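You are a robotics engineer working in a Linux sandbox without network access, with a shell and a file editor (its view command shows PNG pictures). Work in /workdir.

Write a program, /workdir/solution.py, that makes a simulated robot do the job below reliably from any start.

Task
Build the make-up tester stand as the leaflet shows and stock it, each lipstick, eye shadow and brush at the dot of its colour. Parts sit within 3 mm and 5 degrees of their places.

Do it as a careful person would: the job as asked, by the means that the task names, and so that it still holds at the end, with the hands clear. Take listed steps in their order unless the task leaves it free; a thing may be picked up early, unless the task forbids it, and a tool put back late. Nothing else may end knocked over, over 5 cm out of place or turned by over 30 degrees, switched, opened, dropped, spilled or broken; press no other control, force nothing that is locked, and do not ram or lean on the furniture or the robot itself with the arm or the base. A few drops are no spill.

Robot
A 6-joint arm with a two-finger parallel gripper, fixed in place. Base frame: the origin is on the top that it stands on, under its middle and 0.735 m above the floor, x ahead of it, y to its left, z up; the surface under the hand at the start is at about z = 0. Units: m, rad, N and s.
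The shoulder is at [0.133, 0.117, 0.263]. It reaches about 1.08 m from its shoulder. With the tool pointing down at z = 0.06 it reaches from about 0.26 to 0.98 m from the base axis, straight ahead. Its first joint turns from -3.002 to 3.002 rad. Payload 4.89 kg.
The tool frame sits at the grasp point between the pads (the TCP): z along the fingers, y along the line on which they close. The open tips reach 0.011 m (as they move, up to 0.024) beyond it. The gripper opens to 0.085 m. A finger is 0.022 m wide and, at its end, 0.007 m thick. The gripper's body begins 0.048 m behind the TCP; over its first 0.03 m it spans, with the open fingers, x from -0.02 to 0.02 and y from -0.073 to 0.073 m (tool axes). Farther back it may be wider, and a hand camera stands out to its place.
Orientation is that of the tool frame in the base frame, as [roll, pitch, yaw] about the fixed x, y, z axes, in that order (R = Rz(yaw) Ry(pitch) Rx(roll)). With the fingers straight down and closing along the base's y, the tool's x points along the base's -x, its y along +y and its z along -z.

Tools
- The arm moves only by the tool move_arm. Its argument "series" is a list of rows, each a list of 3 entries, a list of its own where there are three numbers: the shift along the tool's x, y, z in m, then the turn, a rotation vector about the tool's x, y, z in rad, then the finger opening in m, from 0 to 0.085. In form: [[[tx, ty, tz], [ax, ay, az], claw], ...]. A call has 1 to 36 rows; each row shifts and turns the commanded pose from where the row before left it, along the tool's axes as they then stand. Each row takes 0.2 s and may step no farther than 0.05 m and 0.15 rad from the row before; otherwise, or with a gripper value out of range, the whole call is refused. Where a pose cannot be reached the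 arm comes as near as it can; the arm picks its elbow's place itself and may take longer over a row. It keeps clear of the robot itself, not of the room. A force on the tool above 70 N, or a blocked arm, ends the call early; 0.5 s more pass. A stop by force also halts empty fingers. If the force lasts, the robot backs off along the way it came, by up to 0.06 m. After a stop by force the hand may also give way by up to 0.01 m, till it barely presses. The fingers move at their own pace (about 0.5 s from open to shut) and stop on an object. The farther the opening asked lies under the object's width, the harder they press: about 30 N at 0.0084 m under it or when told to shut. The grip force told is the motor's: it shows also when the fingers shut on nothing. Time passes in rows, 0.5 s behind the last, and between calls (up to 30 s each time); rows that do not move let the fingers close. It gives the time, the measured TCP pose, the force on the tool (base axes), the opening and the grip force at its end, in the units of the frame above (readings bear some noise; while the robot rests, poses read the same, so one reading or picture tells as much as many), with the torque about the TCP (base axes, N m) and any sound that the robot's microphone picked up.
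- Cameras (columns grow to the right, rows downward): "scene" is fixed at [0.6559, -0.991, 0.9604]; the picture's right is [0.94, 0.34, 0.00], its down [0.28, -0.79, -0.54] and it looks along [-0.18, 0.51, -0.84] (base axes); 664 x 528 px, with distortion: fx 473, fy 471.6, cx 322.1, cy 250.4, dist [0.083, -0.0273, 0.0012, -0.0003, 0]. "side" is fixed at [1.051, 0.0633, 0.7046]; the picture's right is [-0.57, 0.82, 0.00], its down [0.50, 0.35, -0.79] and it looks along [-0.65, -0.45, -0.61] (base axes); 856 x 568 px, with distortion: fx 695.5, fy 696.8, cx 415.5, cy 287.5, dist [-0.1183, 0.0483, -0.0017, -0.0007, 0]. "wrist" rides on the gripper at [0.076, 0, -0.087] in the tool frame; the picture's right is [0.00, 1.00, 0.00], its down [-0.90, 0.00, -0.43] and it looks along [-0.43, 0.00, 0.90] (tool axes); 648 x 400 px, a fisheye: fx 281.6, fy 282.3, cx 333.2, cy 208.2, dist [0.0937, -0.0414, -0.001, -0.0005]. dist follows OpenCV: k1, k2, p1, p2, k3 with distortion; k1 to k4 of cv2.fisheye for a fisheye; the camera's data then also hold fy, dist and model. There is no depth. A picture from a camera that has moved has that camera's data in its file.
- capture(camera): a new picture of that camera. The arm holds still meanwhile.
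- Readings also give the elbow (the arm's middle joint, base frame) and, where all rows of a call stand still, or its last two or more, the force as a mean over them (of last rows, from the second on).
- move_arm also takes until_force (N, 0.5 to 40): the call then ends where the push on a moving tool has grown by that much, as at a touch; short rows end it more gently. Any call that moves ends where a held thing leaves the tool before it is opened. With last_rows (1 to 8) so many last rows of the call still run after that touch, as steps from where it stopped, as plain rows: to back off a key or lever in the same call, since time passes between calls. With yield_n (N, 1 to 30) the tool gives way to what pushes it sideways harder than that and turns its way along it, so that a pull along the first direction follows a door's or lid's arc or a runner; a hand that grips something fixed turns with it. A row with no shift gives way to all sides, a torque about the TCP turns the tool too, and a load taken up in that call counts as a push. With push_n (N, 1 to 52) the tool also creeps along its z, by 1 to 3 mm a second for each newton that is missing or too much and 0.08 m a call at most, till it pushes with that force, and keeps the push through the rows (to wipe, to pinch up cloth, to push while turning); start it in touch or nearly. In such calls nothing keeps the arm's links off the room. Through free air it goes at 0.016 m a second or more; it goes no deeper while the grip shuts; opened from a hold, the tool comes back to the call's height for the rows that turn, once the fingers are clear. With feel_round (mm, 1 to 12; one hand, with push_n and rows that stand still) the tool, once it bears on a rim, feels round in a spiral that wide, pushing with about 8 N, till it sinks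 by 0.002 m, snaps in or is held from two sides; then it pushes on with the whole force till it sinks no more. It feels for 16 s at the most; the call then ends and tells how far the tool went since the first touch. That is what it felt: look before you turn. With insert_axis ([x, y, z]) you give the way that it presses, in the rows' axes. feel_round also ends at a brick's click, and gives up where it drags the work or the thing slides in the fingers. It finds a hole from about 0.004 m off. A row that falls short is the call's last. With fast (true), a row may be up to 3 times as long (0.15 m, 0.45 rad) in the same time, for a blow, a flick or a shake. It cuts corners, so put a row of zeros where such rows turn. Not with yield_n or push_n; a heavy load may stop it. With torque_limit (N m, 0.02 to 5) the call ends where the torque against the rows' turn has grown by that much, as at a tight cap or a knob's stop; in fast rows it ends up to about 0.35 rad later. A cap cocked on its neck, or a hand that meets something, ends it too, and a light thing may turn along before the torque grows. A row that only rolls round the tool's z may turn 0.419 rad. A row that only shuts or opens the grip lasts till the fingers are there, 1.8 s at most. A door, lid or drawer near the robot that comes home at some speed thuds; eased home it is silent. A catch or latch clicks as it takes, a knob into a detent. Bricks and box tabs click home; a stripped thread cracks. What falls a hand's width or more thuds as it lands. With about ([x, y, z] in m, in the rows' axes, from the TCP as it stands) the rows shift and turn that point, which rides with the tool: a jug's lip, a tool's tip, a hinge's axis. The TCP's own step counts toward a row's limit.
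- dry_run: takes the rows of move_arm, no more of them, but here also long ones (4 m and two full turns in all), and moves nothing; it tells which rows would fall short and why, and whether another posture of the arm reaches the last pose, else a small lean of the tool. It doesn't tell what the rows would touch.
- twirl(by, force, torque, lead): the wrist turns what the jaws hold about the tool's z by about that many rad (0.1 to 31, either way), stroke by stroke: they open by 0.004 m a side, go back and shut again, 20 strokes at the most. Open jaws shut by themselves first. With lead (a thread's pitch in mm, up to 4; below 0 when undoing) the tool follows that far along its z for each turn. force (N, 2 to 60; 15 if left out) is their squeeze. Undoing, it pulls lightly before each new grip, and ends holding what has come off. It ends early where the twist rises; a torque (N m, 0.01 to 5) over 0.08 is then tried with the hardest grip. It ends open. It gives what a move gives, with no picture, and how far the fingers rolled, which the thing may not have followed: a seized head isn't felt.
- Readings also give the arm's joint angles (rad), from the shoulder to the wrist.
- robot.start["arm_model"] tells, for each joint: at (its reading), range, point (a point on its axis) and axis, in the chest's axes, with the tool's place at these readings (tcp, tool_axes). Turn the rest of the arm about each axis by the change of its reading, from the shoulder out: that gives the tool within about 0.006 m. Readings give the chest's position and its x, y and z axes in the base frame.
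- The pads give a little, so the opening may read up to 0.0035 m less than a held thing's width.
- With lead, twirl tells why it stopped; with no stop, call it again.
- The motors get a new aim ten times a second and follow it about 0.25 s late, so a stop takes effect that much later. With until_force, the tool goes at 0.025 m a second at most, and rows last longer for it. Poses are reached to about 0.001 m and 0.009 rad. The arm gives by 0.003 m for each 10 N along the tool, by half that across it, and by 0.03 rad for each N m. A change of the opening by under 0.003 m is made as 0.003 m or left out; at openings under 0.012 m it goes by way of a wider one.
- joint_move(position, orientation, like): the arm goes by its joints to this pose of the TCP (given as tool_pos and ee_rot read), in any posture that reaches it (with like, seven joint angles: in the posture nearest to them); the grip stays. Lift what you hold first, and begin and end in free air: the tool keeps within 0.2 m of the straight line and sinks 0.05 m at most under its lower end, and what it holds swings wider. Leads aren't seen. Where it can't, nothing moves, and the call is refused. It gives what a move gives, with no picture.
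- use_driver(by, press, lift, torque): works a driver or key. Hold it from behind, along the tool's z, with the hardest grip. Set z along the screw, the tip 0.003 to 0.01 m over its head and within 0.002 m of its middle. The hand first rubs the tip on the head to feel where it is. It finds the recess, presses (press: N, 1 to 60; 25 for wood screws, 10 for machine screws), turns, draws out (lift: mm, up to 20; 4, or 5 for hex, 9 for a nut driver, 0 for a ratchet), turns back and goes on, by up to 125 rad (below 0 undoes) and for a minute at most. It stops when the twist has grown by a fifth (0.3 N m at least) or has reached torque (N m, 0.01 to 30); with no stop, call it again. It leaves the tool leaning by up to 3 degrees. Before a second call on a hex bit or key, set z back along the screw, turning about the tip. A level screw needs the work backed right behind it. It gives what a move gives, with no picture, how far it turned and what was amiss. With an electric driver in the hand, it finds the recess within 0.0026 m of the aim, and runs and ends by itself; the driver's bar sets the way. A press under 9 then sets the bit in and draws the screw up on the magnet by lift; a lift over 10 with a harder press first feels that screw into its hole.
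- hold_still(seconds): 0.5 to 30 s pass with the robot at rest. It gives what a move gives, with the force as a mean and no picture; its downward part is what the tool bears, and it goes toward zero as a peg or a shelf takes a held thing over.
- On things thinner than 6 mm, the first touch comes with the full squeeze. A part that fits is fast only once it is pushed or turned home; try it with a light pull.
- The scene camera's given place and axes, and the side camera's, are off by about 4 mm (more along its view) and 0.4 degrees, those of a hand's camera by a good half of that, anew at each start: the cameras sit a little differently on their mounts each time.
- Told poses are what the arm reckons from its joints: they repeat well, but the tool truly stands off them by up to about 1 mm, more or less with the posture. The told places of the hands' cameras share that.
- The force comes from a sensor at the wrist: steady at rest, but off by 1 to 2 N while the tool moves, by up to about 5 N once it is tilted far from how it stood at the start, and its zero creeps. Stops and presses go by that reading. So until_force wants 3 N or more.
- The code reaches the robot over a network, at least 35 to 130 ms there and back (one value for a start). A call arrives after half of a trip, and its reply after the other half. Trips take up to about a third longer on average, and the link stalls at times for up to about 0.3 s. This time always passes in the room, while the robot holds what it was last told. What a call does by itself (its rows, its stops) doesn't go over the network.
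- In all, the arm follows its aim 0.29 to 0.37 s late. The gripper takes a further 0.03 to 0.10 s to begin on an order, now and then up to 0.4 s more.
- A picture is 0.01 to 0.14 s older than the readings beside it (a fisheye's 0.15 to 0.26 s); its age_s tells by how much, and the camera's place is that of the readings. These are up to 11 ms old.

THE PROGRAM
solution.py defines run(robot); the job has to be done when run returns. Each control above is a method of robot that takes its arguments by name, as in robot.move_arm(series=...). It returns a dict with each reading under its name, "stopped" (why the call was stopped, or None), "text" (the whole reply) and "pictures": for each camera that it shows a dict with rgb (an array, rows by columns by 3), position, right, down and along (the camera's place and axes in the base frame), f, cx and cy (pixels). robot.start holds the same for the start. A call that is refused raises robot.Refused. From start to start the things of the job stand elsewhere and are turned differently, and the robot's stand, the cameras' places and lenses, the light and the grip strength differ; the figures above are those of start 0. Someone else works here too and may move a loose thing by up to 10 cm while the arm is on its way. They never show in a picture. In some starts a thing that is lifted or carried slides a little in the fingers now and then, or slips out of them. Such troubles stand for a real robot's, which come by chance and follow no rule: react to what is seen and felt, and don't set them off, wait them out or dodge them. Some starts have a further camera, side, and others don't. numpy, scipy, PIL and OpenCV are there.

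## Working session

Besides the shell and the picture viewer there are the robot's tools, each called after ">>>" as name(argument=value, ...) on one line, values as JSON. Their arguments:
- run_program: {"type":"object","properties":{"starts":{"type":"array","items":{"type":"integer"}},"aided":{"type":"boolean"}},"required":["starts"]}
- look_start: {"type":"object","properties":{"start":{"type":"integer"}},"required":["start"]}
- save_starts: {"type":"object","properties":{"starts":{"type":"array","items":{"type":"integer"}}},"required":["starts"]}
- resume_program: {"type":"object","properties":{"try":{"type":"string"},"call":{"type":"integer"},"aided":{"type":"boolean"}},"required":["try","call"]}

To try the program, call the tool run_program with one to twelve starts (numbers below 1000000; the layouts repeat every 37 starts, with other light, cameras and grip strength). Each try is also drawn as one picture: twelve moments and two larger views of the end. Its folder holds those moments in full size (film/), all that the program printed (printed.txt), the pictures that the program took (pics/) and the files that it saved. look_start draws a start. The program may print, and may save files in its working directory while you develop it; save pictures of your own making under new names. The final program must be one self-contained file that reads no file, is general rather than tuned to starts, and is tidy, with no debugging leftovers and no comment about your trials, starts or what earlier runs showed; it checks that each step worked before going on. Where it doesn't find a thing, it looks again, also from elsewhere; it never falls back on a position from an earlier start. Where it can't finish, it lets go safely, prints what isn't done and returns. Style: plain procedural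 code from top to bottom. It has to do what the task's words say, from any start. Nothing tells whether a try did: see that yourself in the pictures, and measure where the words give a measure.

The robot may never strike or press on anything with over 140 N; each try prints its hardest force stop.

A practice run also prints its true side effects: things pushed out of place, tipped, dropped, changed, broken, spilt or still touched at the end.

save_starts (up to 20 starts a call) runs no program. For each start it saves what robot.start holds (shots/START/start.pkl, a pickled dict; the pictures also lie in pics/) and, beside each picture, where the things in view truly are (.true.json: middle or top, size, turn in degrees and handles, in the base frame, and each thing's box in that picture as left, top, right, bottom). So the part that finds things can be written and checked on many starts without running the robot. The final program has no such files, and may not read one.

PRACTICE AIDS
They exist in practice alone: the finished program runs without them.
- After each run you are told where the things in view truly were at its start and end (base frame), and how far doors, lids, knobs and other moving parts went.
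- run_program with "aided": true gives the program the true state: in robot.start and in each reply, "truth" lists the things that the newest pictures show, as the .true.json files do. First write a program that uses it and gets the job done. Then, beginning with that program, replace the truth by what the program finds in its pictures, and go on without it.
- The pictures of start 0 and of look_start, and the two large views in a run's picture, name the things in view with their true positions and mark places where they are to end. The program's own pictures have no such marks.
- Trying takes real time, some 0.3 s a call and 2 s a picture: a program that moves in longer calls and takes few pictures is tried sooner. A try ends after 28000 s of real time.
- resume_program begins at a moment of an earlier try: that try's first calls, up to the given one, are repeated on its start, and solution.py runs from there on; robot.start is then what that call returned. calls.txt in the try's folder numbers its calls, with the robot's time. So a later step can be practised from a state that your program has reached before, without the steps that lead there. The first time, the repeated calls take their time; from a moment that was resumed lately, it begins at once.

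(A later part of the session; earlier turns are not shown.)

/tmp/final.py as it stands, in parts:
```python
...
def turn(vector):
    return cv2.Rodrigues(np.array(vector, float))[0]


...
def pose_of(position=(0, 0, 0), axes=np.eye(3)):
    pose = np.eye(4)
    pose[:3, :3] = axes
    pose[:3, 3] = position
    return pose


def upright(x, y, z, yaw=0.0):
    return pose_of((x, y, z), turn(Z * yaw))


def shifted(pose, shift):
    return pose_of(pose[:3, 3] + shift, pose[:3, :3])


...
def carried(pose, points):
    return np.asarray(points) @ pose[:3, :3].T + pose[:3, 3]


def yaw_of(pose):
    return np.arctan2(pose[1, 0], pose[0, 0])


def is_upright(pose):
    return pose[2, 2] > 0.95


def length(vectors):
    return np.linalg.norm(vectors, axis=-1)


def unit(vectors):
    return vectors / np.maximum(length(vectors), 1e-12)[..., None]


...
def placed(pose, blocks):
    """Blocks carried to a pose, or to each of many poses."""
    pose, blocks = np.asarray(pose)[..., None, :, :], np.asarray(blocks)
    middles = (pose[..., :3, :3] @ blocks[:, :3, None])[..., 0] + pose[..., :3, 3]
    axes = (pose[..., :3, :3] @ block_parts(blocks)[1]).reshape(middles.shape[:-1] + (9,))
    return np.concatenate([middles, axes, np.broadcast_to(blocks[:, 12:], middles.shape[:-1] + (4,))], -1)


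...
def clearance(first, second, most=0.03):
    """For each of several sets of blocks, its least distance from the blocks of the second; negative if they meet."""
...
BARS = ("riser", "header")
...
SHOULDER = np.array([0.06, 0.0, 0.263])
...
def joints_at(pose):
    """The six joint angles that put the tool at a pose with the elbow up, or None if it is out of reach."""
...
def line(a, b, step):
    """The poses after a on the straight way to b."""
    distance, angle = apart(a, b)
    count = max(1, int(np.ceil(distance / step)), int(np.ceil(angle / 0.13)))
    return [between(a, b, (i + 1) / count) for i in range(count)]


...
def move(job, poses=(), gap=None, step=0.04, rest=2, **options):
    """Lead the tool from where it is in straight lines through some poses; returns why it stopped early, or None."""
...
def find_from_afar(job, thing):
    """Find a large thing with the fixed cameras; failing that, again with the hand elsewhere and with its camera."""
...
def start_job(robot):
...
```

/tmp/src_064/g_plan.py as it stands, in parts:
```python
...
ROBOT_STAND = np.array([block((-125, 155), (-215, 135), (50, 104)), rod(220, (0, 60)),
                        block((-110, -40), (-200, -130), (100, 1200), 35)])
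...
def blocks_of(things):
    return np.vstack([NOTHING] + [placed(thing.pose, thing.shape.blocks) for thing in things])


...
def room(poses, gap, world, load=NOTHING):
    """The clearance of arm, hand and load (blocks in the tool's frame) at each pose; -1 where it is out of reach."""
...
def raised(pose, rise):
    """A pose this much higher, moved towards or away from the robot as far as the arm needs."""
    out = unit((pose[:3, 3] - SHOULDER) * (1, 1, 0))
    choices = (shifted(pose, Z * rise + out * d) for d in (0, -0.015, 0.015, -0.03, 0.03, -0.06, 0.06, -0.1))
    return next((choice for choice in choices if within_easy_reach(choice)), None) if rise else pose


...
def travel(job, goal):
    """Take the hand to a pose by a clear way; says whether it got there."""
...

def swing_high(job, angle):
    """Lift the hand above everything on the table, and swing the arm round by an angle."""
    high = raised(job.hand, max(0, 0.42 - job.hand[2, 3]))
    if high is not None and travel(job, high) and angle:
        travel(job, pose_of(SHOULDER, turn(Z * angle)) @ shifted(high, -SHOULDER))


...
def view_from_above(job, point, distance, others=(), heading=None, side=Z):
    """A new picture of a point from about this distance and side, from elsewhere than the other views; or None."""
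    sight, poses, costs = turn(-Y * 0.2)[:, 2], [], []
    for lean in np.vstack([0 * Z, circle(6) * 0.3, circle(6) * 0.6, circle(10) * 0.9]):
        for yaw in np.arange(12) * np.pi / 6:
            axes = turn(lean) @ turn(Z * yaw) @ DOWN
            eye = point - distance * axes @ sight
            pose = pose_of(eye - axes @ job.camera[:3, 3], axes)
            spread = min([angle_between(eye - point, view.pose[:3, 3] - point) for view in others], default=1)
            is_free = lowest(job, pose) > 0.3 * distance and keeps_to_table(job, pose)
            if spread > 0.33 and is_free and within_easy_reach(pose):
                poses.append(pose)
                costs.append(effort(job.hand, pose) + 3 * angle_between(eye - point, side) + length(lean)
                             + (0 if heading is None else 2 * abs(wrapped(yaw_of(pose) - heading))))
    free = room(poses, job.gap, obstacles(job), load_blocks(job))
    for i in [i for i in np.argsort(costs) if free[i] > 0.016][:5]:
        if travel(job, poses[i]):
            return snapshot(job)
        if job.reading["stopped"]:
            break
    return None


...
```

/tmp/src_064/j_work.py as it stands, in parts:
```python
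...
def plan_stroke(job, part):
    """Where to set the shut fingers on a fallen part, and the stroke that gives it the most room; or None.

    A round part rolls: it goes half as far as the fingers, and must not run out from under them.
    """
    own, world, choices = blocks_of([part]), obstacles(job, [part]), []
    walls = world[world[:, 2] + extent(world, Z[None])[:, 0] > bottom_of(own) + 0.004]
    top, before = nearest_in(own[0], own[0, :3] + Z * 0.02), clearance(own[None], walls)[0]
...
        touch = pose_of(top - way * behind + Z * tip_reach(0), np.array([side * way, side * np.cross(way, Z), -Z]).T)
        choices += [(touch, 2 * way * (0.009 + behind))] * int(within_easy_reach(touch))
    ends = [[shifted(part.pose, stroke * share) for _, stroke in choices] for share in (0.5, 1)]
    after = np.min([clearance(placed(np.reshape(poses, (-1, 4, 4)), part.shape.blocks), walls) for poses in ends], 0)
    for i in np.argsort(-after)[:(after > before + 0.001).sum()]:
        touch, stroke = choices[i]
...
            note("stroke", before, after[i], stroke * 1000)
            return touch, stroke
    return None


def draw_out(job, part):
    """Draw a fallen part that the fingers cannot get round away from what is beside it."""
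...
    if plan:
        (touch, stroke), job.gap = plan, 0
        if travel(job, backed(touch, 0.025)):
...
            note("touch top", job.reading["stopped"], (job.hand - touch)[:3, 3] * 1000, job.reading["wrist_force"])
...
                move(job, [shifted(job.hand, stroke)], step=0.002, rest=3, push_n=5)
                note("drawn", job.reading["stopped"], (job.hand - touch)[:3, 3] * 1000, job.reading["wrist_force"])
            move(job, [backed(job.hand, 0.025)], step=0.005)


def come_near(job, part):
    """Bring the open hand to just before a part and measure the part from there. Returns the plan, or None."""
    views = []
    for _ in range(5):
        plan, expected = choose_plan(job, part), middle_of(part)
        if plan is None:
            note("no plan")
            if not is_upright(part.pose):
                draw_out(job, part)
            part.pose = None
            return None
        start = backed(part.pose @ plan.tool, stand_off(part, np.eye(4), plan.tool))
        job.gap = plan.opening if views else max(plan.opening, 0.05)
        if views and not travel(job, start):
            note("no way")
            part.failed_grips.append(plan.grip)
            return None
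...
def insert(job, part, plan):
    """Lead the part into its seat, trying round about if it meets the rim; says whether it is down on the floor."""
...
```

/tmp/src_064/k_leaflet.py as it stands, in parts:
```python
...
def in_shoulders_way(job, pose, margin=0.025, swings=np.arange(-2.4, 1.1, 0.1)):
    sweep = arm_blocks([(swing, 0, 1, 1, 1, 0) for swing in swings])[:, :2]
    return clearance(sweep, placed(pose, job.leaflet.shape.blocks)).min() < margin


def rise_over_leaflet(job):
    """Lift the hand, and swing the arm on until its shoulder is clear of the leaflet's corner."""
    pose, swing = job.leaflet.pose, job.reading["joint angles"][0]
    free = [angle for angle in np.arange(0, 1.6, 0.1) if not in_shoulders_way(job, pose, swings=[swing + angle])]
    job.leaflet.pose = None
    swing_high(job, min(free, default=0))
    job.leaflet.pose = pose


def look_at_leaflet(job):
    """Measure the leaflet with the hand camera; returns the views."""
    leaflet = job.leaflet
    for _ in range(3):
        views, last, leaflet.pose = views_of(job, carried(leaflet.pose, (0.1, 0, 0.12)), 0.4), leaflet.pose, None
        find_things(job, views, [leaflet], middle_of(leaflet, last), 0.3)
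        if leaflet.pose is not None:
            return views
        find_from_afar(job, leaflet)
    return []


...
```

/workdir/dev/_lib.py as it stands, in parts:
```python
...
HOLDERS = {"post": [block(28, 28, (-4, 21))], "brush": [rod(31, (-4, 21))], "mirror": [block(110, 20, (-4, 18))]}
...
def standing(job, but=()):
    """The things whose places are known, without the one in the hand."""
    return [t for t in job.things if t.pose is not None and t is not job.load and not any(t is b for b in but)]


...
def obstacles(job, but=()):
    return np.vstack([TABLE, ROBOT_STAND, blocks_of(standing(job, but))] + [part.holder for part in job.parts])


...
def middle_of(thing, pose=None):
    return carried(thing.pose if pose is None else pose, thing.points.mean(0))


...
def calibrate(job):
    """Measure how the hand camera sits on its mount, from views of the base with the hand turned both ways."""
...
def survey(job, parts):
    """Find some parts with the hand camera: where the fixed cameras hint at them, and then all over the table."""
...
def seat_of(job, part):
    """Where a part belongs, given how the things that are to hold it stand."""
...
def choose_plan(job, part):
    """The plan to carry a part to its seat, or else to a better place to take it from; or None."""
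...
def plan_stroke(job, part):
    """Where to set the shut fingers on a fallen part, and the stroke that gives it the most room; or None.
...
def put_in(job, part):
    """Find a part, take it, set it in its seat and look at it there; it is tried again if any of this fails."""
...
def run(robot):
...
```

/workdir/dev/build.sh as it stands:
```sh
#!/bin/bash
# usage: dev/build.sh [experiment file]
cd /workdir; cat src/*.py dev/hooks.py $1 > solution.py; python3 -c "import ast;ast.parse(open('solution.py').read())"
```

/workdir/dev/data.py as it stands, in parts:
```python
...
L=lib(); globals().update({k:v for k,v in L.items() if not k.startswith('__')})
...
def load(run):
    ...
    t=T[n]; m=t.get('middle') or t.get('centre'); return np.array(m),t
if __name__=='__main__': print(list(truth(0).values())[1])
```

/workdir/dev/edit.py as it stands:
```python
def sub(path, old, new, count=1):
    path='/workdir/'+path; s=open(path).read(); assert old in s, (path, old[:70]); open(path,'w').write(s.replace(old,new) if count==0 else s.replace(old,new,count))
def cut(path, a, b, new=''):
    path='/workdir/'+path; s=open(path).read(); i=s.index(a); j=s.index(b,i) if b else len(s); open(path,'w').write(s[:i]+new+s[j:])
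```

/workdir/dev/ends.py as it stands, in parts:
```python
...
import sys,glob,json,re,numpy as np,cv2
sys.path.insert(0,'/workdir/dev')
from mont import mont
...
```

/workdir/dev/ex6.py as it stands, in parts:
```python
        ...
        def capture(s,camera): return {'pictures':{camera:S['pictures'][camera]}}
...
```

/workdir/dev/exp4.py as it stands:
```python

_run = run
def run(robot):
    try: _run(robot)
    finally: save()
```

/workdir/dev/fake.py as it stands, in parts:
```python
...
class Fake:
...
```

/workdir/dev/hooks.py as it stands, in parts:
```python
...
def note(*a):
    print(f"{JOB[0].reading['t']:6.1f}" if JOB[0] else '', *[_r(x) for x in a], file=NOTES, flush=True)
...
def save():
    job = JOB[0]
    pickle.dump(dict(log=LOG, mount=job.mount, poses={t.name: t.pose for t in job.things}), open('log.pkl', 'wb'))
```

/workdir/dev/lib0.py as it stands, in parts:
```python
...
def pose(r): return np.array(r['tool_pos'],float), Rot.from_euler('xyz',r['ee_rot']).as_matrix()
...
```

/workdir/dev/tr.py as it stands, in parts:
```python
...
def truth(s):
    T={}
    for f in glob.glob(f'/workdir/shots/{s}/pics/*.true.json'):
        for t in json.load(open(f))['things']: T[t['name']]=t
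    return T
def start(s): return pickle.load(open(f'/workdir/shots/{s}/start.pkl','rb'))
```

View /workdir/v/a.png

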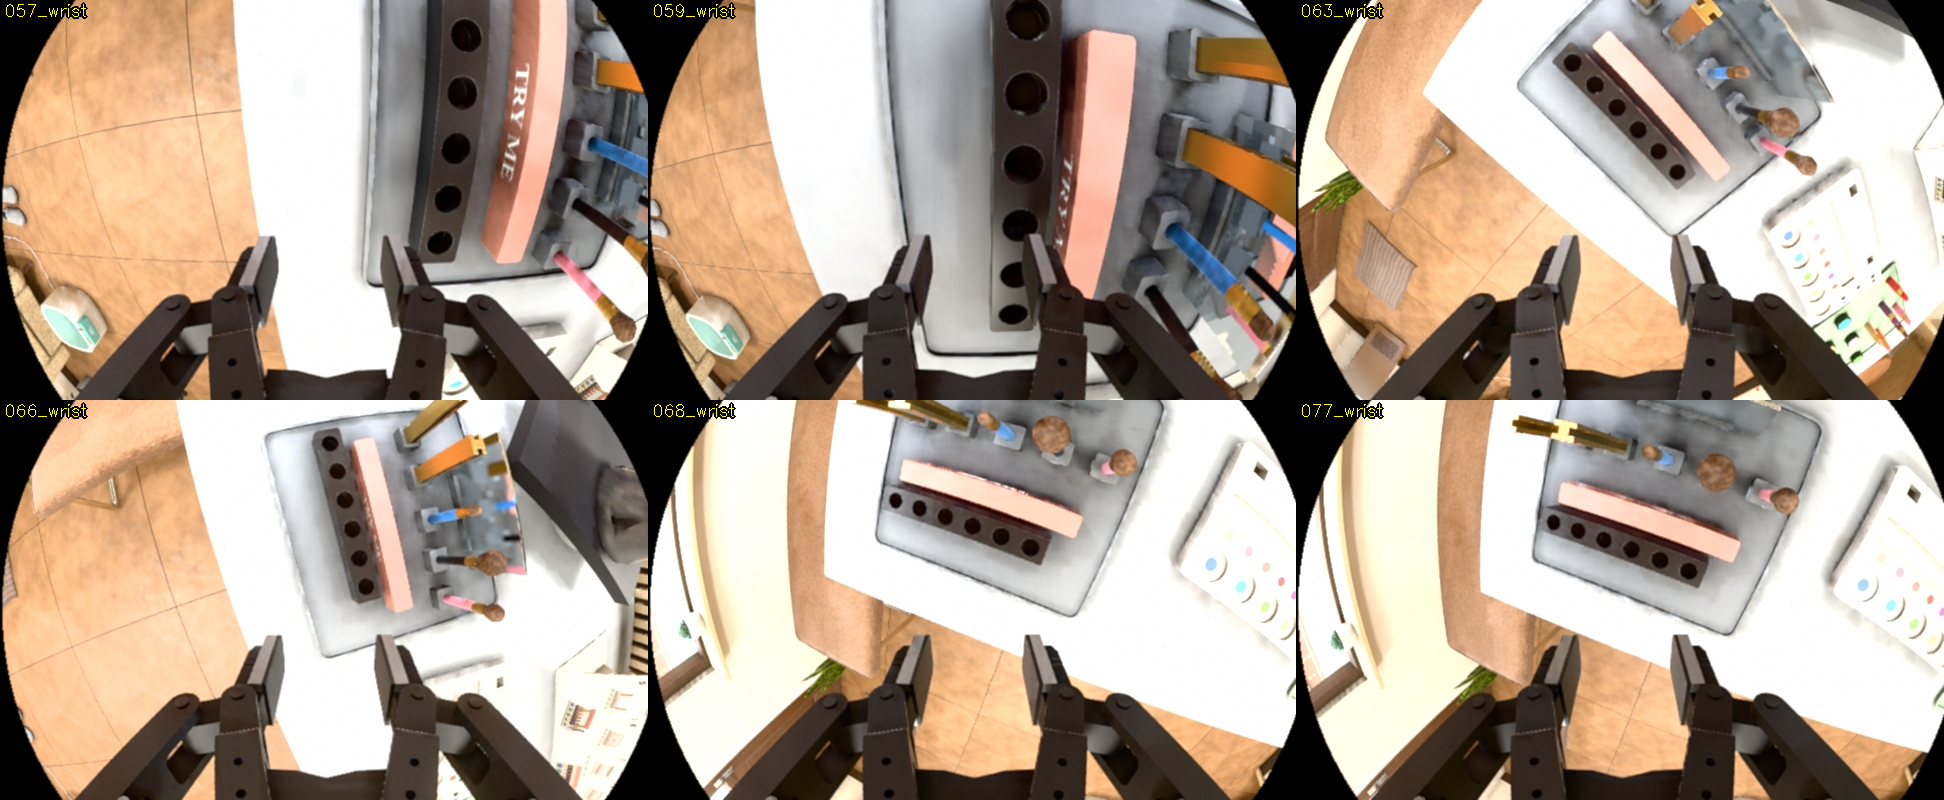

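```bash
cd /workdir; cat > /tmp/ed.py <<'EOF'
import sys; sys.path.insert(0,'/workdir/dev')
from edit import sub,cut
sub('src/g_plan.py','''def swing_high(job, angle):''','''def swung(pose, angle):
    """A pose with the whole arm swung round by an angle."""
    return pose_of(SHOULDER, turn(Z * angle)) @ shifted(pose, -SHOULDER)


def swing_high(job, angle):''')
sub('src/g_plan.py','''travel(job, pose_of(SHOULDER, turn(Z * angle)) @ shifted(high, -SHOULDER))''','''travel(job, swung(high, angle))''')
cut('src/k_leaflet.py','def rise_over_leaflet(job):','def look_at_leaflet(job):','''def rise_over_leaflet(job):
    """Lift the hand straight up, and swing the arm on until it is clear of the robot's mast and the leaflet."""
    high = raised(job.hand, max(0, 0.42 - job.hand[2, 3]))
    if high is not None:
        swing, angles = joints_at(high)[0], np.arange(0, 1.6, 0.1)
        way = [swung(high, angle) for angle in angles]
        is_free = room(way, job.gap, ROBOT_STAND) > 0.012
        is_free &= [not in_shoulders_way(job, job.leaflet.pose, swings=[swing + angle]) for angle in angles]
        move(job, way[:is_free.argmax() + 1], rest=5)


''')
sub('src/j_work.py','''            if not is_upright(part.pose):
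                draw_out''','''            if part.kind in BARS or not is_upright(part.pose):
                draw_out''')
sub('src/j_work.py','"""Where to set the shut fingers on a fallen part, and the stroke that gives it the most room; or None.','"""Where to set the shut fingers on a lying part, and the shortest stroke that gives it room; or None.')
sub('src/j_work.py','"""Draw a fallen part that','"""Draw a lying part that')
cut('src/j_work.py','    ends = [[shifted(part.pose, stroke * share)','        touch, stroke = choices[i]','''    strokes, wanted = np.reshape([stroke for _, stroke in choices], (-1, 3)), np.clip(before + 0.012, 0.018, 0.03)
    ends = [own + np.pad(strokes * share, ((0, 0), (0, 13)))[:, None] for share in (0.5, 1)]
    after = np.min([clearance(blocks, walls, wanted) for blocks in ends], 0)
    for i in [i for i in np.argsort(0.05 * length(strokes) - after) if after[i] > before + 0.001]:
''')
EOF
python3 /tmp/ed.py; sed -n '/^def plan_stroke/,/^def come_near/p' src/j_work.py; python3 dev/final.py
cat > /tmp/t.py <<'EOF'
import sys,os; sys.path.insert(0,'/workdir/dev')
from data import *
from multiprocessing import Pool
def f(n):
    R=Fake(n,L); job=start_job(R); path=[job.hand]; mv=R.move_arm
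    def rec(series,**k):
        for r in series: x=mv([r]); path.append(R.H)
        return x
    R.move_arm=rec
    try:
        find_from_afar(job, job.leaflet); job.table = upright(*job.leaflet.pose[:2, 3], 0, yaw_of(job.leaflet.pose))
        find_from_afar(job, job.base)
        j0=joints_at(job.hand); rise_over_leaflet(job); j1=joints_at(job.hand)
        a=room(path,job.gap,ROBOT_STAND); b=room(path,job.gap,blocks_of([job.leaflet])); n0=len(path)
        L['snapshot']=lambda job: 1
        v=view_from_above(job, carried(job.leaflet.pose,(0.1,0,0.12)),0.4)
        return n,round(j0[0],2),round(j1[0]-j0[0],2),*np.round([a[0],a.min(),a[-1],b[0],b.min(),b[-1]],3),v
    except Exception as e: return n,repr(e)
if __name__=='__main__':
    S=sorted(int(x) for x in os.listdir('/workdir/shots') if x.isdigit())
    with Pool(2) as p: res=p.map(f,S,4)
    print(len(res))
    for r in res:
        if len(r)<4 or r[-1] is None or r[4]<0.012 or r[7]<r[6]-0.002 and r[7]<0.01: print(*r)
    print('swing range',min(r[1] for r in res if len(r)>3),max(r[1] for r in res if len(r)>3),'max angle',max(r[2] for r in res if len(r)>3))
EOF
OMP_NUM_THREADS=1 timeout 560 python3 /tmp/t.py
```

```text
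def plan_stroke(job, part):
    """Where to set the shut fingers on a lying part, and the shortest stroke that gives it room; or None.

    A round part rolls: it goes half as far as the fingers, and must not run out from under them.
    """
    own, world, choices = blocks_of([part]), obstacles(job, [part]), []
    walls = world[world[:, 2] + extent(world, Z[None])[:, 0] > bottom_of(own) + 0.004]
    top, before = nearest_in(own[0], own[0, :3] + Z * 0.02), clearance(own[None], walls)[0]
    for way, behind, side in product(circle(72), np.arange(-7, 9, 1.5) * MM, (1, -1)):
        touch = pose_of(top - way * behind + Z * tip_reach(0), np.array([side * way, side * np.cross(way, Z), -Z]).T)
        choices += [(touch, 2 * way * (0.009 + behind))] * int(within_easy_reach(touch))
    strokes, wanted = np.reshape([stroke for _, stroke in choices], (-1, 3)), np.clip(before + 0.012, 0.018, 0.03)
    ends = [own + np.pad(strokes * share, ((0, 0), (0, 13)))[:, None] for share in (0.5, 1)]
    after = np.min([clearance(blocks, walls, wanted) for blocks in ends], 0)
    for i in [i for i in np.argsort(0.05 * length(strokes) - after) if after[i] > before + 0.001]:
        touch, stroke = choices[i]
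        if room([backed(touch, 0.025), backed(touch, -0.001), shifted(touch, stroke)], 0, world).min() > 0.0006:
            note("stroke", before, after[i], stroke * 1000)
            return touch, stroke
    return None


def draw_out(job, part):
    """Draw a lying part that the fingers cannot get round away from what is beside it."""
    plan = confirm(job, views_of(job, middle_of(part), 0.22, 3), part) and plan_stroke(job, part)
    if plan:
        (touch, stroke), job.gap = plan, 0
        if travel(job, backed(touch, 0.025)):
            move(job, [backed(touch, 0.007)], until_force=4) or move(job, [backed(touch, -0.007)], until_force=4)
            note("touch top", job.reading["stopped"], (job.hand - touch)[:3, 3] * 1000, job.reading["wrist_force"])
            if job.reading["stopped"] and -0.005 < job.hand[2, 3] - touch[2, 3] < 0.0025:
                move(job, [shifted(job.hand, stroke)], step=0.002, rest=3, push_n=5)
                note("drawn", job.reading["stopped"], (job.hand - touch)[:3, 3] * 1000, job.reading["wrist_force"])
            move(job, [backed(job.hand, 0.025)], step=0.005)


def come_near(job, part):
unused [] 2210 lines
197
16 -1.75 0.1 0.01 0.01 0.028 0.03 0.03 0.03 1
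18 0.46 0.0 -0.008 -0.016 -0.016 0.026 0.026 0.026 1
25 -1.97 0.3 -0.033 -0.033 0.025 -0.001 -0.001 0.03 1
35 -1.89 0.2 -0.017 -0.017 0.021 0.026 0.026 0.03 1
180 -1.83 0.2 -0.017 -0.017 0.02 -0.005 -0.005 0.03 1
305 0.38 -0.0 0.016 0.007 0.007 0.03 0.03 0.03 1
344 -0.74 0.4 0.03 0.03 0.03 0.001 -0.005 0.024 1
397 -1.03 0.6 0.03 0.03 0.03 -0.002 -0.006 0.017 1
513 -1.81 0.1 -0.002 -0.002 0.017 0.03 0.03 0.03 1
520 -1.9 0.2 -0.019 -0.019 0.019 0.03 0.03 0.03 1
534 -1.9 0.2 -0.02 -0.02 0.019 0.03 0.03 0.03 1
571 -1.72 -0.0 0.004 0.004 0.012 0.03 0.03 0.03 1
587 -1.79 0.1 0.003 0.003 0.021 0.03 0.03 0.03 1
swing range -1.97 0.83 max angle 0.6
```

```bash
cd /workdir; cat > /tmp/ed.py <<'EOF'
import sys; sys.path.insert(0,'/workdir/dev')
from edit import sub,cut
cut('src/k_leaflet.py','def rise_over_leaflet(job):','def look_at_leaflet(job):','''def rise_over_leaflet(job):
    """Lift the hand, and swing the arm on until it is clear of the robot's mast and of the leaflet's corner."""
    out, rise = unit((job.hand[:3, 3] - SHOULDER) * (1, 1, 0)), max(1e-4, 0.42 - job.hand[2, 3])
    least = min(room([job.hand], job.gap, ROBOT_STAND)[0] - 0.003, 0.008)
    highs = [raised(shifted(job.hand, out * spread), rise) for spread in (0, 0.06, 0.12)]
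    for high, count in product([high for high in highs if high is not None], range(16)):
        way = line(job.hand, high, 0.04) + [swung(high, 0.1 * (i + 1)) for i in range(count)]
        free, swing = room(way, job.gap, ROBOT_STAND), joints_at(high)[0] + 0.1 * count
        if free.min() > least and free[-1] > 0.012 and not in_shoulders_way(job, job.leaflet.pose, swings=[swing]):
            move(job, way, rest=5)
            return


''')
sub('src/j_work.py','''    ends = [own + np.pad(strokes * share, ((0, 0), (0, 13)))[:, None] for share in (0.5, 1)]
    after = np.min([clearance(blocks, walls, wanted) for blocks in ends], 0)
''','''    ends = [np.reshape([pose_of(stroke * share) for stroke in strokes], (-1, 4, 4)) for share in (0.5, 1)]
    after = np.min([clearance(placed(shifts, own), walls, wanted) for shifts in ends], 0)
''')
EOF
python3 /tmp/ed.py; python3 dev/final.py
sed -i 's/j1=joints_at(job.hand)/j1=joints_at(job.hand); assert job.hand[2,3]>0.419/' /tmp/t.py; OMP_NUM_THREADS=1 timeout 560 python3 /tmp/t.py
```

```text
unused [] 2212 lines
197
16 -1.75 0.1 0.01 0.01 0.028 0.03 0.03 0.03 1
18 0.46 0.05 -0.008 -0.008 0.03 0.026 0.026 0.029 1
25 -1.97 0.3 -0.033 -0.033 0.025 -0.001 -0.001 0.03 1
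35 -1.89 0.2 -0.017 -0.017 0.021 0.026 0.026 0.03 1
180 -1.83 0.2 -0.017 -0.017 0.02 -0.005 -0.005 0.03 1
344 -0.74 0.4 0.03 0.03 0.03 0.001 -0.005 0.024 1
397 -1.03 0.6 0.03 0.03 0.03 -0.002 -0.006 0.017 1
513 -1.81 0.1 -0.002 -0.002 0.017 0.03 0.03 0.03 1
520 -1.9 0.2 -0.019 -0.019 0.019 0.03 0.03 0.03 1
534 -1.9 0.2 -0.02 -0.02 0.019 0.03 0.03 0.03 1
571 -1.72 -0.0 0.004 0.004 0.012 0.03 0.03 0.03 1
587 -1.79 0.1 0.003 0.003 0.021 0.03 0.03 0.03 1
swing range -1.97 0.83 max angle 0.6
```

```bash
cd /workdir; cat > dev/moved.py <<'EOF'
import sys,os; sys.path.insert(0,'/workdir/dev')
from data import *
from multiprocessing import Pool
def f(run):
    s=int(run.split('start')[1]); D=pickle.load(open(f'/workdir/runs/{run}/log.pkl','rb'))
    E=[e for e in D['log'] if all(p is not None for p in e['poses'].values()) and not e['done'] and not e['load']]
    if not E: return []
    e=E[-1]; job=start_job(Fake(s%37,L)); rng=np.random.default_rng(s); out=[]
    job.table=upright(*e['poses']['leaflet'][:2,3],0,yaw_of(e['poses']['leaflet']))
    for k in (0,0,15,15,*rng.choice(range(1,7),3),*rng.choice(range(7,12),3)):
        for t in job.things: t.pose=t.last=e['poses'][t.name]; t.done=False
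        for t in job.parts: t.holder=e['holders'][t.name]
        g=job.parts[k]; job.vacated=[]
        last={'lipstick':7,'shadow':12}.get(g.kind,k)
        for t in job.parts[:last]:
            if t is not g:
                job.vacated+=[middle_of(t)]*(t.kind not in HOLDERS); t.pose=seat_of(job,t); t.done=True
        for _ in range(200):
            a=rng.uniform(0,6.28); P=shifted(g.pose,rng.uniform(.03,.1)*np.array([np.cos(a),np.sin(a),0]))
            c=clearance(placed([P],g.shape.blocks),obstacles(job,[g])[1:],0.05)[0]
            if 0.003<c<(0.05 if _>100 else 0.025): break
        else: continue
        g.pose=P; plan=choose_plan(job,g)
        near=min(standing(job,[g]),key=lambda t:clearance(placed([P],g.shape.blocks),blocks_of([t]),0.2)[0]).name
        out.append((run,g.kind,round(c,3),near,P[:2,3].round(3).tolist(),'direct' if plan and plan.direct else 'detour' if plan else 'stroke' if g.kind in BARS and plan_stroke(job,g) else 'NONE'))
    return out
if __name__=='__main__':
    R={}
    for p in sorted(glob.glob('/workdir/runs/0[3-6]*/log.pkl')):
        r=p.split('/')[-2]
        if os.path.getsize(p)>200000: R[int(r.split('start')[1])%37]=r
    print(len(R))
    with Pool(2) as p: res=sum(p.map(f,list(R.values()),1),[])
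    from collections import Counter
    print(sorted(Counter((r[1],r[-1]) for r in res).items()))
    for r in res:
        if r[-1]=='NONE': print(*r)
EOF
OMP_NUM_THREADS=1 timeout 570 python3 dev/moved.py
```

```text
4
[(('header', 'direct'), 8), (('lipstick', 'direct'), 11), (('riser', 'direct'), 7), (('riser', 'stroke'), 1), (('shadow', 'direct'), 5)]
```

```bash
cd /workdir; sed -i "s#runs/0\[3-6\]\*/log.pkl#runs/0[1-6]*/log.pkl#; s/>200000/>20000/" dev/moved.py; sed -i "s/    E=\[e for e in D\['log'\] if all/    E=[e for e in D['log'] if 'holders' in e and all/" dev/moved.py; OMP_NUM_THREADS=1 timeout 570 python3 dev/moved.py
```

```text
37
[(('header', 'direct'), 68), (('lipstick', 'NONE'), 1), (('lipstick', 'direct'), 100), (('riser', 'direct'), 58), (('riser', 'stroke'), 10), (('shadow', 'direct'), 31)]
046_start149 lipstick 0.006 leaflet [0.096, -0.074] NONE
```

```bash
cd /workdir; dev/build.sh dev/exp4.py
```

```text
(no output)
```

>>> run_program(starts=[180,182,25,18,534])

```text
start 180: the program ran to its end; ended at 878 s after 428 calls; force stops 0; side effects: none; picture: runs/066_start180/film.png
truly, at the start (base frame, m): tester stand base middle [0.374, -0.426, 0.012], turned -168.0 degrees; lipstick riser middle [0.459, -0.727, 0.018], turned -90.0 degrees; beige lipstick middle [0.357, -0.153, 0.04], turned 141.0 degrees; pink lipstick middle [0.259, -0.131, 0.04], turned -110.0 degrees; orange lipstick middle [0.34, -0.07, 0.04], turned 90.0 degrees; red lipstick middle [0.254, -0.209, 0.04], turned 169.0 degrees; purple lipstick middle [0.327, -0.257, 0.04], turned 15.0 degrees; brown lipstick middle [0.285, -0.07, 0.04], turned 90.0 degrees; blue eye shadow middle [0.463, -0.1, 0.013], turned 90.0 degrees; teal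 eye shadow middle [0.392, -0.205, 0.013], turned -113.0 degrees; green eye shadow middle [0.4, -0.017, 0.013], turned 146.0 degrees; yellow eye shadow middle [0.463, -0.18, 0.013], turned 90.0 degrees; grey eye shadow middle [0.405, -0.14, 0.013], turned 90.0 degrees; bronzer brush middle [0.32, -0.715, 0.071], turned 91.0 degrees; blush brush middle [0.319, -0.665, 0.067], turned 91.0 degrees; eye brush middle [0.321, -0.765, 0.062], turned 91.0 degrees
truly, at the end (base frame, m): tester stand base middle [0.374, -0.426, 0.012], turned -168.0 degrees; lipstick riser middle [0.397, -0.429, 0.031], turned -168.0 degrees; beige lipstick middle [0.477, -0.412, 0.066], turned 168.0 degrees; pink lipstick middle [0.445, -0.419, 0.066], turned 148.0 degrees; orange lipstick middle [0.413, -0.426, 0.066], turned -49.0 degrees; red lipstick middle [0.381, -0.433, 0.066], turned 61.0 degrees; purple lipstick middle [0.349, -0.44, 0.066], turned 42.0 degrees; brown lipstick middle [0.316, -0.446, 0.066], turned 117.0 degrees; blue eye shadow middle [0.463, -0.349, 0.026], turned 148.0 degrees; teal eye shadow middle [0.413, -0.36, 0.026], turned -176.0 degrees; green eye shadow middle [0.363, -0.37, 0.026], turned -172.0 degrees; yellow eye shadow middle [0.313, -0.381, 0.026], turned 26.0 degrees; grey eye shadow middle [0.264, -0.392, 0.026], turned 87.0 degrees; bronzer brush middle [0.28, -0.509, 0.072], turned -17.0 degrees; blush brush middle [0.272, -0.474, 0.068], turned -77.0 degrees; eye brush middle [0.265, -0.438, 0.063], turned 118.0 degrees
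The stand is built and stocked.

start 182: the program ran to its end; ended at 948 s after 443 calls; force stops 0; side effects: none; picture: runs/066_start182/film.png
truly, at the start (base frame, m): tester stand base middle [0.496, 0.001, 0.012], turned 38.0 degrees; lipstick riser middle [0.324, -0.34, 0.018], turned 43.0 degrees; beige lipstick middle [0.714, 0.219, 0.04], turned -53.0 degrees; pink lipstick middle [0.668, 0.295, 0.04], turned -18.0 degrees; orange lipstick middle [0.751, 0.279, 0.04], turned 45.0 degrees; red lipstick middle [0.578, 0.206, 0.04], turned 108.0 degrees; purple lipstick middle [0.65, 0.229, 0.04], turned 9.0 degrees; brown lipstick middle [0.724, 0.332, 0.04], turned -117.0 degrees; blue eye shadow middle [0.829, 0.177, 0.013], turned -22.0 degrees; teal eye shadow middle [0.67, 0.109, 0.013], turned -69.0 degrees; green eye shadow middle [0.841, 0.259, 0.013], turned 161.0 degrees; yellow eye shadow middle [0.76, 0.114, 0.013], turned 45.0 degrees; grey eye shadow middle [0.747, 0.183, 0.013], turned 45.0 degrees; bronzer brush middle [0.279, -0.212, 0.071], turned 43.0 degrees; blush brush middle [0.315, -0.178, 0.067], turned 43.0 degrees; eye brush middle [0.243, -0.247, 0.062], turned 43.0 degrees
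truly, at the end (base frame, m): tester stand base middle [0.496, 0.001, 0.012], turned 38.0 degrees; lipstick riser middle [0.474, -0.007, 0.031], turned 38.0 degrees; beige lipstick middle [0.409, -0.059, 0.066], turned -134.0 degrees; pink lipstick middle [0.435, -0.038, 0.066], turned 5.0 degrees; orange lipstick middle [0.461, -0.017, 0.066], turned 8.0 degrees; red lipstick middle [0.487, 0.003, 0.066], turned 145.0 degrees; purple lipstick middle [0.513, 0.023, 0.066], turned 47.0 degrees; brown lipstick middle [0.538, 0.044, 0.066], turned -79.0 degrees; blue eye shadow middle [0.451, -0.107, 0.026], turned 66.0 degrees; teal eye shadow middle [0.49, -0.075, 0.026], turned -121.0 degrees; green eye shadow middle [0.531, -0.043, 0.026], turned -71.0 degrees; yellow eye shadow middle [0.571, -0.011, 0.026], turned -12.0 degrees; grey eye shadow middle [0.611, 0.02, 0.026], turned 83.0 degrees; bronzer brush middle [0.544, 0.118, 0.072], turned 156.0 degrees; blush brush middle [0.567, 0.09, 0.068], turned 96.0 degrees; eye brush middle [0.588, 0.061, 0.063], turned 82.0 degrees
The stand is built and stocked.

start 25: the program ran to its end; ended at 890 s after 430 calls; force stops 0; side effects: none; picture: runs/066_start25/film.png
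truly, at the start (base frame, m): tester stand base middle [0.421, -0.501, 0.012], turned 26.0 degrees; lipstick riser middle [0.455, -0.864, 0.018], turned 84.0 degrees; beige lipstick middle [0.35, -0.167, 0.04], turned 169.0 degrees; pink lipstick middle [0.268, -0.192, 0.04], turned 25.0 degrees; orange lipstick middle [0.332, -0.133, 0.04], turned 4.0 degrees; red lipstick middle [0.249, -0.246, 0.04], turned -143.0 degrees; purple lipstick middle [0.337, -0.206, 0.04], turned 36.0 degrees; brown lipstick middle [0.242, -0.098, 0.04], turned 69.0 degrees; blue eye shadow middle [0.45, -0.135, 0.013], turned 91.0 degrees; teal eye shadow middle [0.394, -0.256, 0.013], turned 91.0 degrees; green eye shadow middle [0.391, -0.084, 0.013], turned 41.0 degrees; yellow eye shadow middle [0.452, -0.215, 0.013], turned 91.0 degrees; grey eye shadow middle [0.393, -0.176, 0.013], turned 91.0 degrees; bronzer brush middle [0.339, -0.796, 0.071], turned 84.0 degrees; blush brush middle [0.344, -0.746, 0.067], turned 84.0 degrees; eye brush middle [0.333, -0.845, 0.062], turned 84.0 degrees
truly, at the end (base frame, m): tester stand base middle [0.421, -0.501, 0.012], turned 26.0 degrees; lipstick riser middle [0.397, -0.504, 0.031], turned 26.0 degrees; beige lipstick middle [0.323, -0.539, 0.066], turned 104.0 degrees; pink lipstick middle [0.353, -0.525, 0.066], turned 66.0 degrees; orange lipstick middle [0.382, -0.51, 0.066], turned 29.0 degrees; red lipstick middle [0.412, -0.497, 0.066], turned -72.0 degrees; purple lipstick middle [0.442, -0.482, 0.066], turned 92.0 degrees; brown lipstick middle [0.471, -0.468, 0.066], turned 122.0 degrees; blue eye shadow middle [0.354, -0.595, 0.026], turned 57.0 degrees; teal eye shadow middle [0.399, -0.574, 0.026], turned 86.0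 degrees; green eye shadow middle [0.445, -0.552, 0.026], turned 21.0 degrees; yellow eye shadow middle [0.491, -0.529, 0.026], turned 86.0 degrees; grey eye shadow middle [0.537, -0.507, 0.026], turned 102.0 degrees; bronzer brush middle [0.494, -0.397, 0.072], turned 154.0 degrees; blush brush middle [0.508, -0.43, 0.068], turned 76.0 degrees; eye brush middle [0.524, -0.462, 0.063], turned -116.0 degrees
The stand is built and stocked.

start 18: the program ran to its end; ended at 963 s after 460 calls; force stops 0; side effects: none; picture: runs/066_start18/film.png
truly, at the start (base frame, m): tester stand base middle [0.53, -0.034, 0.012], turned 38.0 degrees; lipstick riser middle [0.337, -0.343, 0.018], turned 38.0 degrees; beige lipstick middle [0.712, 0.252, 0.04], turned -42.0 degrees; pink lipstick middle [0.668, 0.265, 0.04], turned 45.0 degrees; orange lipstick middle [0.757, 0.276, 0.04], turned 45.0 degrees; red lipstick middle [0.609, 0.285, 0.036], turned 16.0 degrees; purple lipstick middle [0.637, 0.135, 0.04], turned 165.0 degrees; brown lipstick middle [0.738, 0.355, 0.04], turned -149.0 degrees; blue eye shadow middle [0.832, 0.175, 0.013], turned 134.0 degrees; teal eye shadow middle [0.697, 0.124, 0.013], turned 45.0 degrees; green eye shadow middle [0.824, 0.269, 0.013], turned 169.0 degrees; yellow eye shadow middle [0.8, 0.11, 0.013], turned 21.0 degrees; grey eye shadow middle [0.757, 0.217, 0.013], turned -34.0 degrees; bronzer brush middle [0.305, -0.212, 0.071], turned 38.0 degrees; blush brush middle [0.345, -0.182, 0.067], turned 38.0 degrees; eye brush middle [0.266, -0.243, 0.062], turned 38.0 degrees
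truly, at the end (base frame, m): tester stand base middle [0.53, -0.034, 0.012], turned 38.0 degrees; lipstick riser middle [0.508, -0.041, 0.031], turned 38.0 degrees; beige lipstick middle [0.443, -0.091, 0.066], turned -4.0 degrees; pink lipstick middle [0.469, -0.07, 0.066], turned 90.0 degrees; orange lipstick middle [0.495, -0.051, 0.066], turned 82.0 degrees; red lipstick middle [0.521, -0.03, 0.066], turned 53.0 degrees; purple lipstick middle [0.548, -0.01, 0.066], turned -157.0 degrees; brown lipstick middle [0.574, 0.01, 0.066], turned -111.0 degrees; blue eye shadow middle [0.484, -0.14, 0.026], turned -149.0 degrees; teal eye shadow middle [0.523, -0.11, 0.026], turned -7.0 degrees; green eye shadow middle [0.564, -0.078, 0.026], turned 117.0 degrees; yellow eye shadow middle [0.605, -0.047, 0.026], turned 14.0 degrees; grey eye shadow middle [0.645, -0.016, 0.026], turned 3.0 degrees; bronzer brush middle [0.579, 0.082, 0.072], turned 150.0 degrees; blush brush middle [0.601, 0.054, 0.068], turned 60.0 degrees; eye brush middle [0.624, 0.025, 0.063], turned 35.0 degrees
The pink lipstick slipped out of the fingers.
The stand is built and stocked.

start 534: the program ran to its end; ended at 995 s after 484 calls; force stops 0; side effects: none; picture: runs/066_start534/film.png
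truly, at the start (base frame, m): tester stand base middle [0.379, -0.463, 0.012], turned 173.0 degrees; lipstick riser middle [0.468, -0.746, 0.018], turned 101.0 degrees; beige lipstick middle [0.311, -0.169, 0.04], turned -88.0 degrees; pink lipstick middle [0.267, -0.224, 0.04], turned -45.0 degrees; orange lipstick middle [0.34, -0.12, 0.04], turned 90.0 degrees; red lipstick middle [0.253, -0.306, 0.04], turned -70.0 degrees; purple lipstick middle [0.352, -0.252, 0.04], turned 126.0 degrees; brown lipstick middle [0.227, -0.162, 0.036], turned 57.0 degrees; blue eye shadow middle [0.433, -0.133, 0.013], turned -139.0 degrees; teal eye shadow middle [0.405, -0.27, 0.013], turned 90.0 degrees; green eye shadow middle [0.396, -0.067, 0.013], turned 157.0 degrees; yellow eye shadow middle [0.463, -0.23, 0.013], turned 90.0 degrees; grey eye shadow middle [0.405, -0.19, 0.013], turned 90.0 degrees; bronzer brush middle [0.336, -0.716, 0.071], turned 101.0 degrees; blush brush middle [0.326, -0.667, 0.067], turned 101.0 degrees; eye brush middle [0.346, -0.765, 0.062], turned 101.0 degrees
truly, at the end (base frame, m): tester stand base middle [0.379, -0.463, 0.012], turned 173.0 degrees; lipstick riser middle [0.401, -0.474, 0.031], turned -7.0 degrees; beige lipstick middle [0.483, -0.483, 0.066], turned -65.0 degrees; pink lipstick middle [0.45, -0.479, 0.066], turned -37.0 degrees; orange lipstick middle [0.417, -0.476, 0.066], turned 98.0 degrees; red lipstick middle [0.385, -0.472, 0.066], turned -47.0 degrees; purple lipstick middle [0.351, -0.468, 0.066], turned 134.0 degrees; brown lipstick middle [0.319, -0.464, 0.066], turned 80.0 degrees; blue eye shadow middle [0.487, -0.42, 0.026], turned -100.0 degrees; teal eye shadow middle [0.437, -0.414, 0.026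], turned -172.0 degrees; green eye shadow middle [0.386, -0.408, 0.026], turned -89.0 degrees; yellow eye shadow middle [0.336, -0.402, 0.026], turned 128.0 degrees; grey eye shadow middle [0.285, -0.396, 0.026], turned 68.0 degrees; bronzer brush middle [0.263, -0.512, 0.072], turned 124.0 degrees; blush brush middle [0.268, -0.476, 0.068], turned -67.0 degrees; eye brush middle [0.271, -0.44, 0.063], turned 20.0 degrees
The right post slipped out of the fingers.
The header slipped out of the fingers.
The stand is built and stocked.
```

```bash
cd /workdir; python3 dev/final.py; for d in runs/065_*; do echo "## $d"; grep -E "no plan|stroke|touch top|drawn|DROP|STOPPED|SHORT|TRACE" $d/notes.txt | sed -E 's/stopped in row[^[]*/STOP /' | cut -c1-130 | head -12; done
```

```text
unused [] 2212 lines
## runs/065_*grep: runs/065_*/notes.txt: No such file or directory
```

```bash
cd /workdir; for d in runs/066_*; do echo "## $d"; grep -E "no plan|stroke|touch top|drawn|DROP|STOPPED|SHORT|TRACE" $d/notes.txt | sed -E 's/stopped in row[^[]*/STOP /' | cut -c1-130 | head -8; done; python3 dev/final.py; cp solution.py /tmp/solution_067.py; rm -rf /tmp/src_067; cp -r src /tmp/src_067; grep -cE "\bnote\(|pickle|open\(|truth" solution.py
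```

```text
## runs/066_start18
  75.7 SHORT (np.float64(0.0030766723850798898), np.float64(0.007430554844142376)) [0.396, 0.569, 0.0, 1.422, 2.026, 1.869, -1.696
 204.7 STOPPED STOP 
 204.7 DROP pink lipstick [0.665, 0.2397, 0.1277]
## runs/066_start180
## runs/066_start182
 222.7 SHORT (np.float64(0.003580873254769205), np.float64(0.008684130684102731)) [-0.461, 0.068, 0.0, 2.468, 2.532, 1.573, -1.121
 648.3 SHORT (np.float64(0.0033339178031710232), np.float64(0.006447297765187268)) [-0.103, 0.11, 0.0, 2.22, 2.33, 1.574, -0.773] 
## runs/066_start25
   2.8 SHORT (np.float64(0.15542491431220878), np.float64(0.30000000000000004)) [-1.969, -0.101, 0.0, 1.925, 1.824, 1.571, -1.969]
 607.1 SHORT (np.float64(0.0035742502921028434), np.float64(0.006776135976710702)) [-0.84, 0.492, 0.0, 1.742, 2.075, 2.068, 1.902]
## runs/066_start534
 568.9 STOPPED STOP 
 568.9 DROP right post [0.366, -0.8679, 0.1597]
 727.2 STOPPED STOP 
 727.2 DROP header [0.4573, -0.675, 0.1513]
unused [] 2212 lines
0
```

```bash
cd /workdir; head -5 runs/066_start25/notes.txt | cut -c1-330; head -12 runs/066_start25/calls.txt | tr '\n' ';'; echo; awk '$2>=120 && $2<=131' runs/064_start182/calls.txt | tr '\n' ';'
cat > /tmp/e.py <<'EOF'

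def run(robot):
    robot.start['pictures'] = {}
    for c in ('wrist', 'scene', 'side'):
        try: robot.start['pictures'][c] = robot.capture(camera=c)['pictures'][c]
        except Exception as e: pass
    job = start_job(robot); job.gap = 0.05
    try:
        move(job, [shifted(job.hand, Z * 0.2)])
        find_from_afar(job, job.leaflet)
        job.table = upright(*job.leaflet.pose[:2, 3], 0, yaw_of(job.leaflet.pose))
        find_from_afar(job, job.base)
        calibrate(job); survey(job, job.parts)
        note('===== RECOVER'); put_in(job, job.riser); print(job.riser.done, job.riser.seen)
    finally: save()
EOF
dev/build.sh /tmp/e.py
```

```text
   0.0 sight leaflet [0.0975, -0.4146, 0.0794] 0.8679 0.4331 0.4283 0.5805 0.5692
   0.0 sight leaflet [0.1953, -0.4401, 0.0805] 0.8698 0.2015 0.1274 0.2716 0.2716
   0.0 sight leaflet [0.2271, -0.4437, 0.0814] 0.866 0.1951 0.1258 0.0 0.0
   0.0 sight leaflet [0.2623, -0.7283, 0.0803] 0.8661 0.1606 0.1406 0.1965 0.1965
   0.0 sight base [0.4183, -0.4933, 0.0192] 1.0 0.5431 0.536 1.0 1.0
1 0.1 s capture;2 0.3 s capture;3 0.8 s capture;4 0.9 s capture;5 2.8 s move_arm;6 6.8 s move_arm;7 6.8 s capture;8 10.2 s move_arm;9 10.3 s capture;10 15.4 s move_arm;11 15.5 s capture;12 18.5 s move_arm;
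44 121.8 s move_arm;45 121.9 s capture;46 125.9 s move_arm;47 126.0 s capture;48 126.2 s capture;49 126.3 s capture;50 130.6 s move_arm;51 130.7 s capture;
```

>>> resume_program(try="064_start182", call=47)

```text
start 182: the program ran to its end; ended at 293 s after 75 calls; force stops 0; side effects: none; picture: runs/067_start182/film.png
truly, at the start (base frame, m): tester stand base middle [0.496, 0.001, 0.012], turned 38.0 degrees; lipstick riser middle [0.324, -0.34, 0.018], turned 43.0 degrees; beige lipstick middle [0.714, 0.219, 0.04], turned -53.0 degrees; pink lipstick middle [0.668, 0.295, 0.04], turned -18.0 degrees; orange lipstick middle [0.751, 0.279, 0.04], turned 45.0 degrees; red lipstick middle [0.578, 0.206, 0.04], turned 108.0 degrees; purple lipstick middle [0.65, 0.229, 0.04], turned 9.0 degrees; brown lipstick middle [0.724, 0.332, 0.04], turned -117.0 degrees; blue eye shadow middle [0.829, 0.177, 0.013], turned -22.0 degrees; teal eye shadow middle [0.67, 0.109, 0.013], turned -69.0 degrees; green eye shadow middle [0.841, 0.259, 0.013], turned 161.0 degrees; yellow eye shadow middle [0.76, 0.114, 0.013], turned 45.0 degrees; grey eye shadow middle [0.747, 0.183, 0.013], turned 45.0 degrees; bronzer brush middle [0.279, -0.212, 0.071], turned 43.0 degrees; blush brush middle [0.315, -0.178, 0.067], turned 43.0 degrees; eye brush middle [0.243, -0.247, 0.062], turned 43.0 degrees
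truly, at the end (base frame, m): tester stand base middle [0.496, 0.001, 0.012], turned 38.0 degrees; lipstick riser middle [0.473, -0.006, 0.031], turned 38.0 degrees; beige lipstick middle [0.714, 0.219, 0.04], turned -53.0 degrees; pink lipstick middle [0.668, 0.295, 0.04], turned -18.0 degrees; orange lipstick middle [0.751, 0.279, 0.04], turned 45.0 degrees; red lipstick middle [0.578, 0.206, 0.04], turned 108.0 degrees; purple lipstick middle [0.65, 0.229, 0.04], turned 9.0 degrees; brown lipstick middle [0.724, 0.332, 0.04], turned -117.0 degrees; blue eye shadow middle [0.829, 0.177, 0.013], turned -22.0 degrees; teal eye shadow middle [0.67, 0.109, 0.013], turned -69.0 degrees; green eye shadow middle [0.841, 0.259, 0.013], turned 161.0 degrees; yellow eye shadow middle [0.76, 0.114, 0.013], turned 45.0 degrees; grey eye shadow middle [0.747, 0.183, 0.013], turned 45.0 degrees; bronzer brush middle [0.279, -0.213, 0.071], turned 43.0 degrees; blush brush middle [0.315, -0.178, 0.067], turned 43.0 degrees; eye brush middle [0.243, -0.247, 0.062], turned 43.0 degrees
True True
```

```bash
cd /workdir; d=$(ls -d runs/* | tail -1); echo $d; sed -n '/RECOVER/,$p' $d/notes.txt | grep -E "no plan|stroke|touch top|drawn|DROP|STOPPED|SHORT| grip |sits|confirm riser| plan " | sed -E 's/stopped in row[^[]*/STOP /' | cut -c1-130; grep SHORT runs/066_start25/notes.txt | head -1 | cut -c1-400
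cat > /tmp/e.py <<'EOF'

def run(robot):
    job = start_job(robot)
    find_from_afar(job, job.leaflet)
    job.table = upright(*job.leaflet.pose[:2, 3], 0, yaw_of(job.leaflet.pose))
    find_from_afar(job, job.base)
    print(job.hand[:3, 3].round(3))
    rise_over_leaflet(job)
    print(job.reading['text'][:900])
EOF
dev/build.sh /tmp/e.py
```

```text
runs/067_start182
 194.1 no plan
 210.7 confirm riser [-0.4548, 0.0247, -0.1652] 0.6848 0.8658 0.8586
 210.7 stroke 0.0104 0.0224 [15.219, -19.8338, 0.0]
 227.1 touch top STOP [-0.3096, -0.063, 0.0256] [-0.9, 1.8, 6.5]
 231.1 drawn None [14.5904, -19.663, 0.1256] [-0.5, 2.5, 7.4]
 253.9 confirm riser [-0.1662, 0.1831, -0.0006] 0.899 0.899 0.7153
 258.5 confirm riser [-0.1383, 0.0878, -0.0004] 0.8017 0.8297 0.7975
 258.5 confirm riser [0.0575, 0.0078, -0.2336] 0.8432 0.8634 0.7505
 258.5 plan riser 0.7368 0.0 [0.0, 0.0, 31.7098] 0.036 at [297.9629, -347.9497, 3.6636] [-0.0012, 0.0011]
 265.5 grip None [0.085, 0.3788, 0.1727] 0.03 30.8 [-0.6, 0.3, 1.0]
 293.0 sits? riser [-0.4717, 0.3463, 0.3038] 0.1687 0.5847 0.7842 0.5966
   2.8 SHORT (np.float64(0.15542491431220878), np.float64(0.30000000000000004)) [-1.969, -0.101, 0.0, 1.925, 1.824, 1.571, -1.969] t: 2.8 tool_pos: [0.0142, -0.4544, 0.3458] ee_rot: [-3.141, 0.0, 3.142] wrist_force: [0.4, -0.1, 0.4] ft_torque: [0.01, 0.08, -0.01] finger_gap: 0.0851 grasp_force: 0.1 joint angles: [-1.969, -0.101, 
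```

>>> resume_program(try="066_start25", call=0)

```text
refused: call: 1 to 430 in that try
```

```bash
cd /workdir; cat > /tmp/e.py <<'EOF'

def run(robot):
    robot.start['pictures'] = {c: robot.capture(camera=c)['pictures'][c] for c in ('wrist', 'scene', 'side')}
    if 'tool_pos' not in robot.start: robot.start.update({k: v for k, v in robot.hold_still(seconds=0.5).items() if k != 'pictures'})
    job = start_job(robot)
    find_from_afar(job, job.leaflet)
    job.table = upright(*job.leaflet.pose[:2, 3], 0, yaw_of(job.leaflet.pose))
    find_from_afar(job, job.base)
    print(job.hand[:3, 3].round(3))
    rise_over_leaflet(job)
    print(job.reading['stopped'], job.reading['text'][:900])
EOF
dev/build.sh /tmp/e.py
```

```text
(no output)
```

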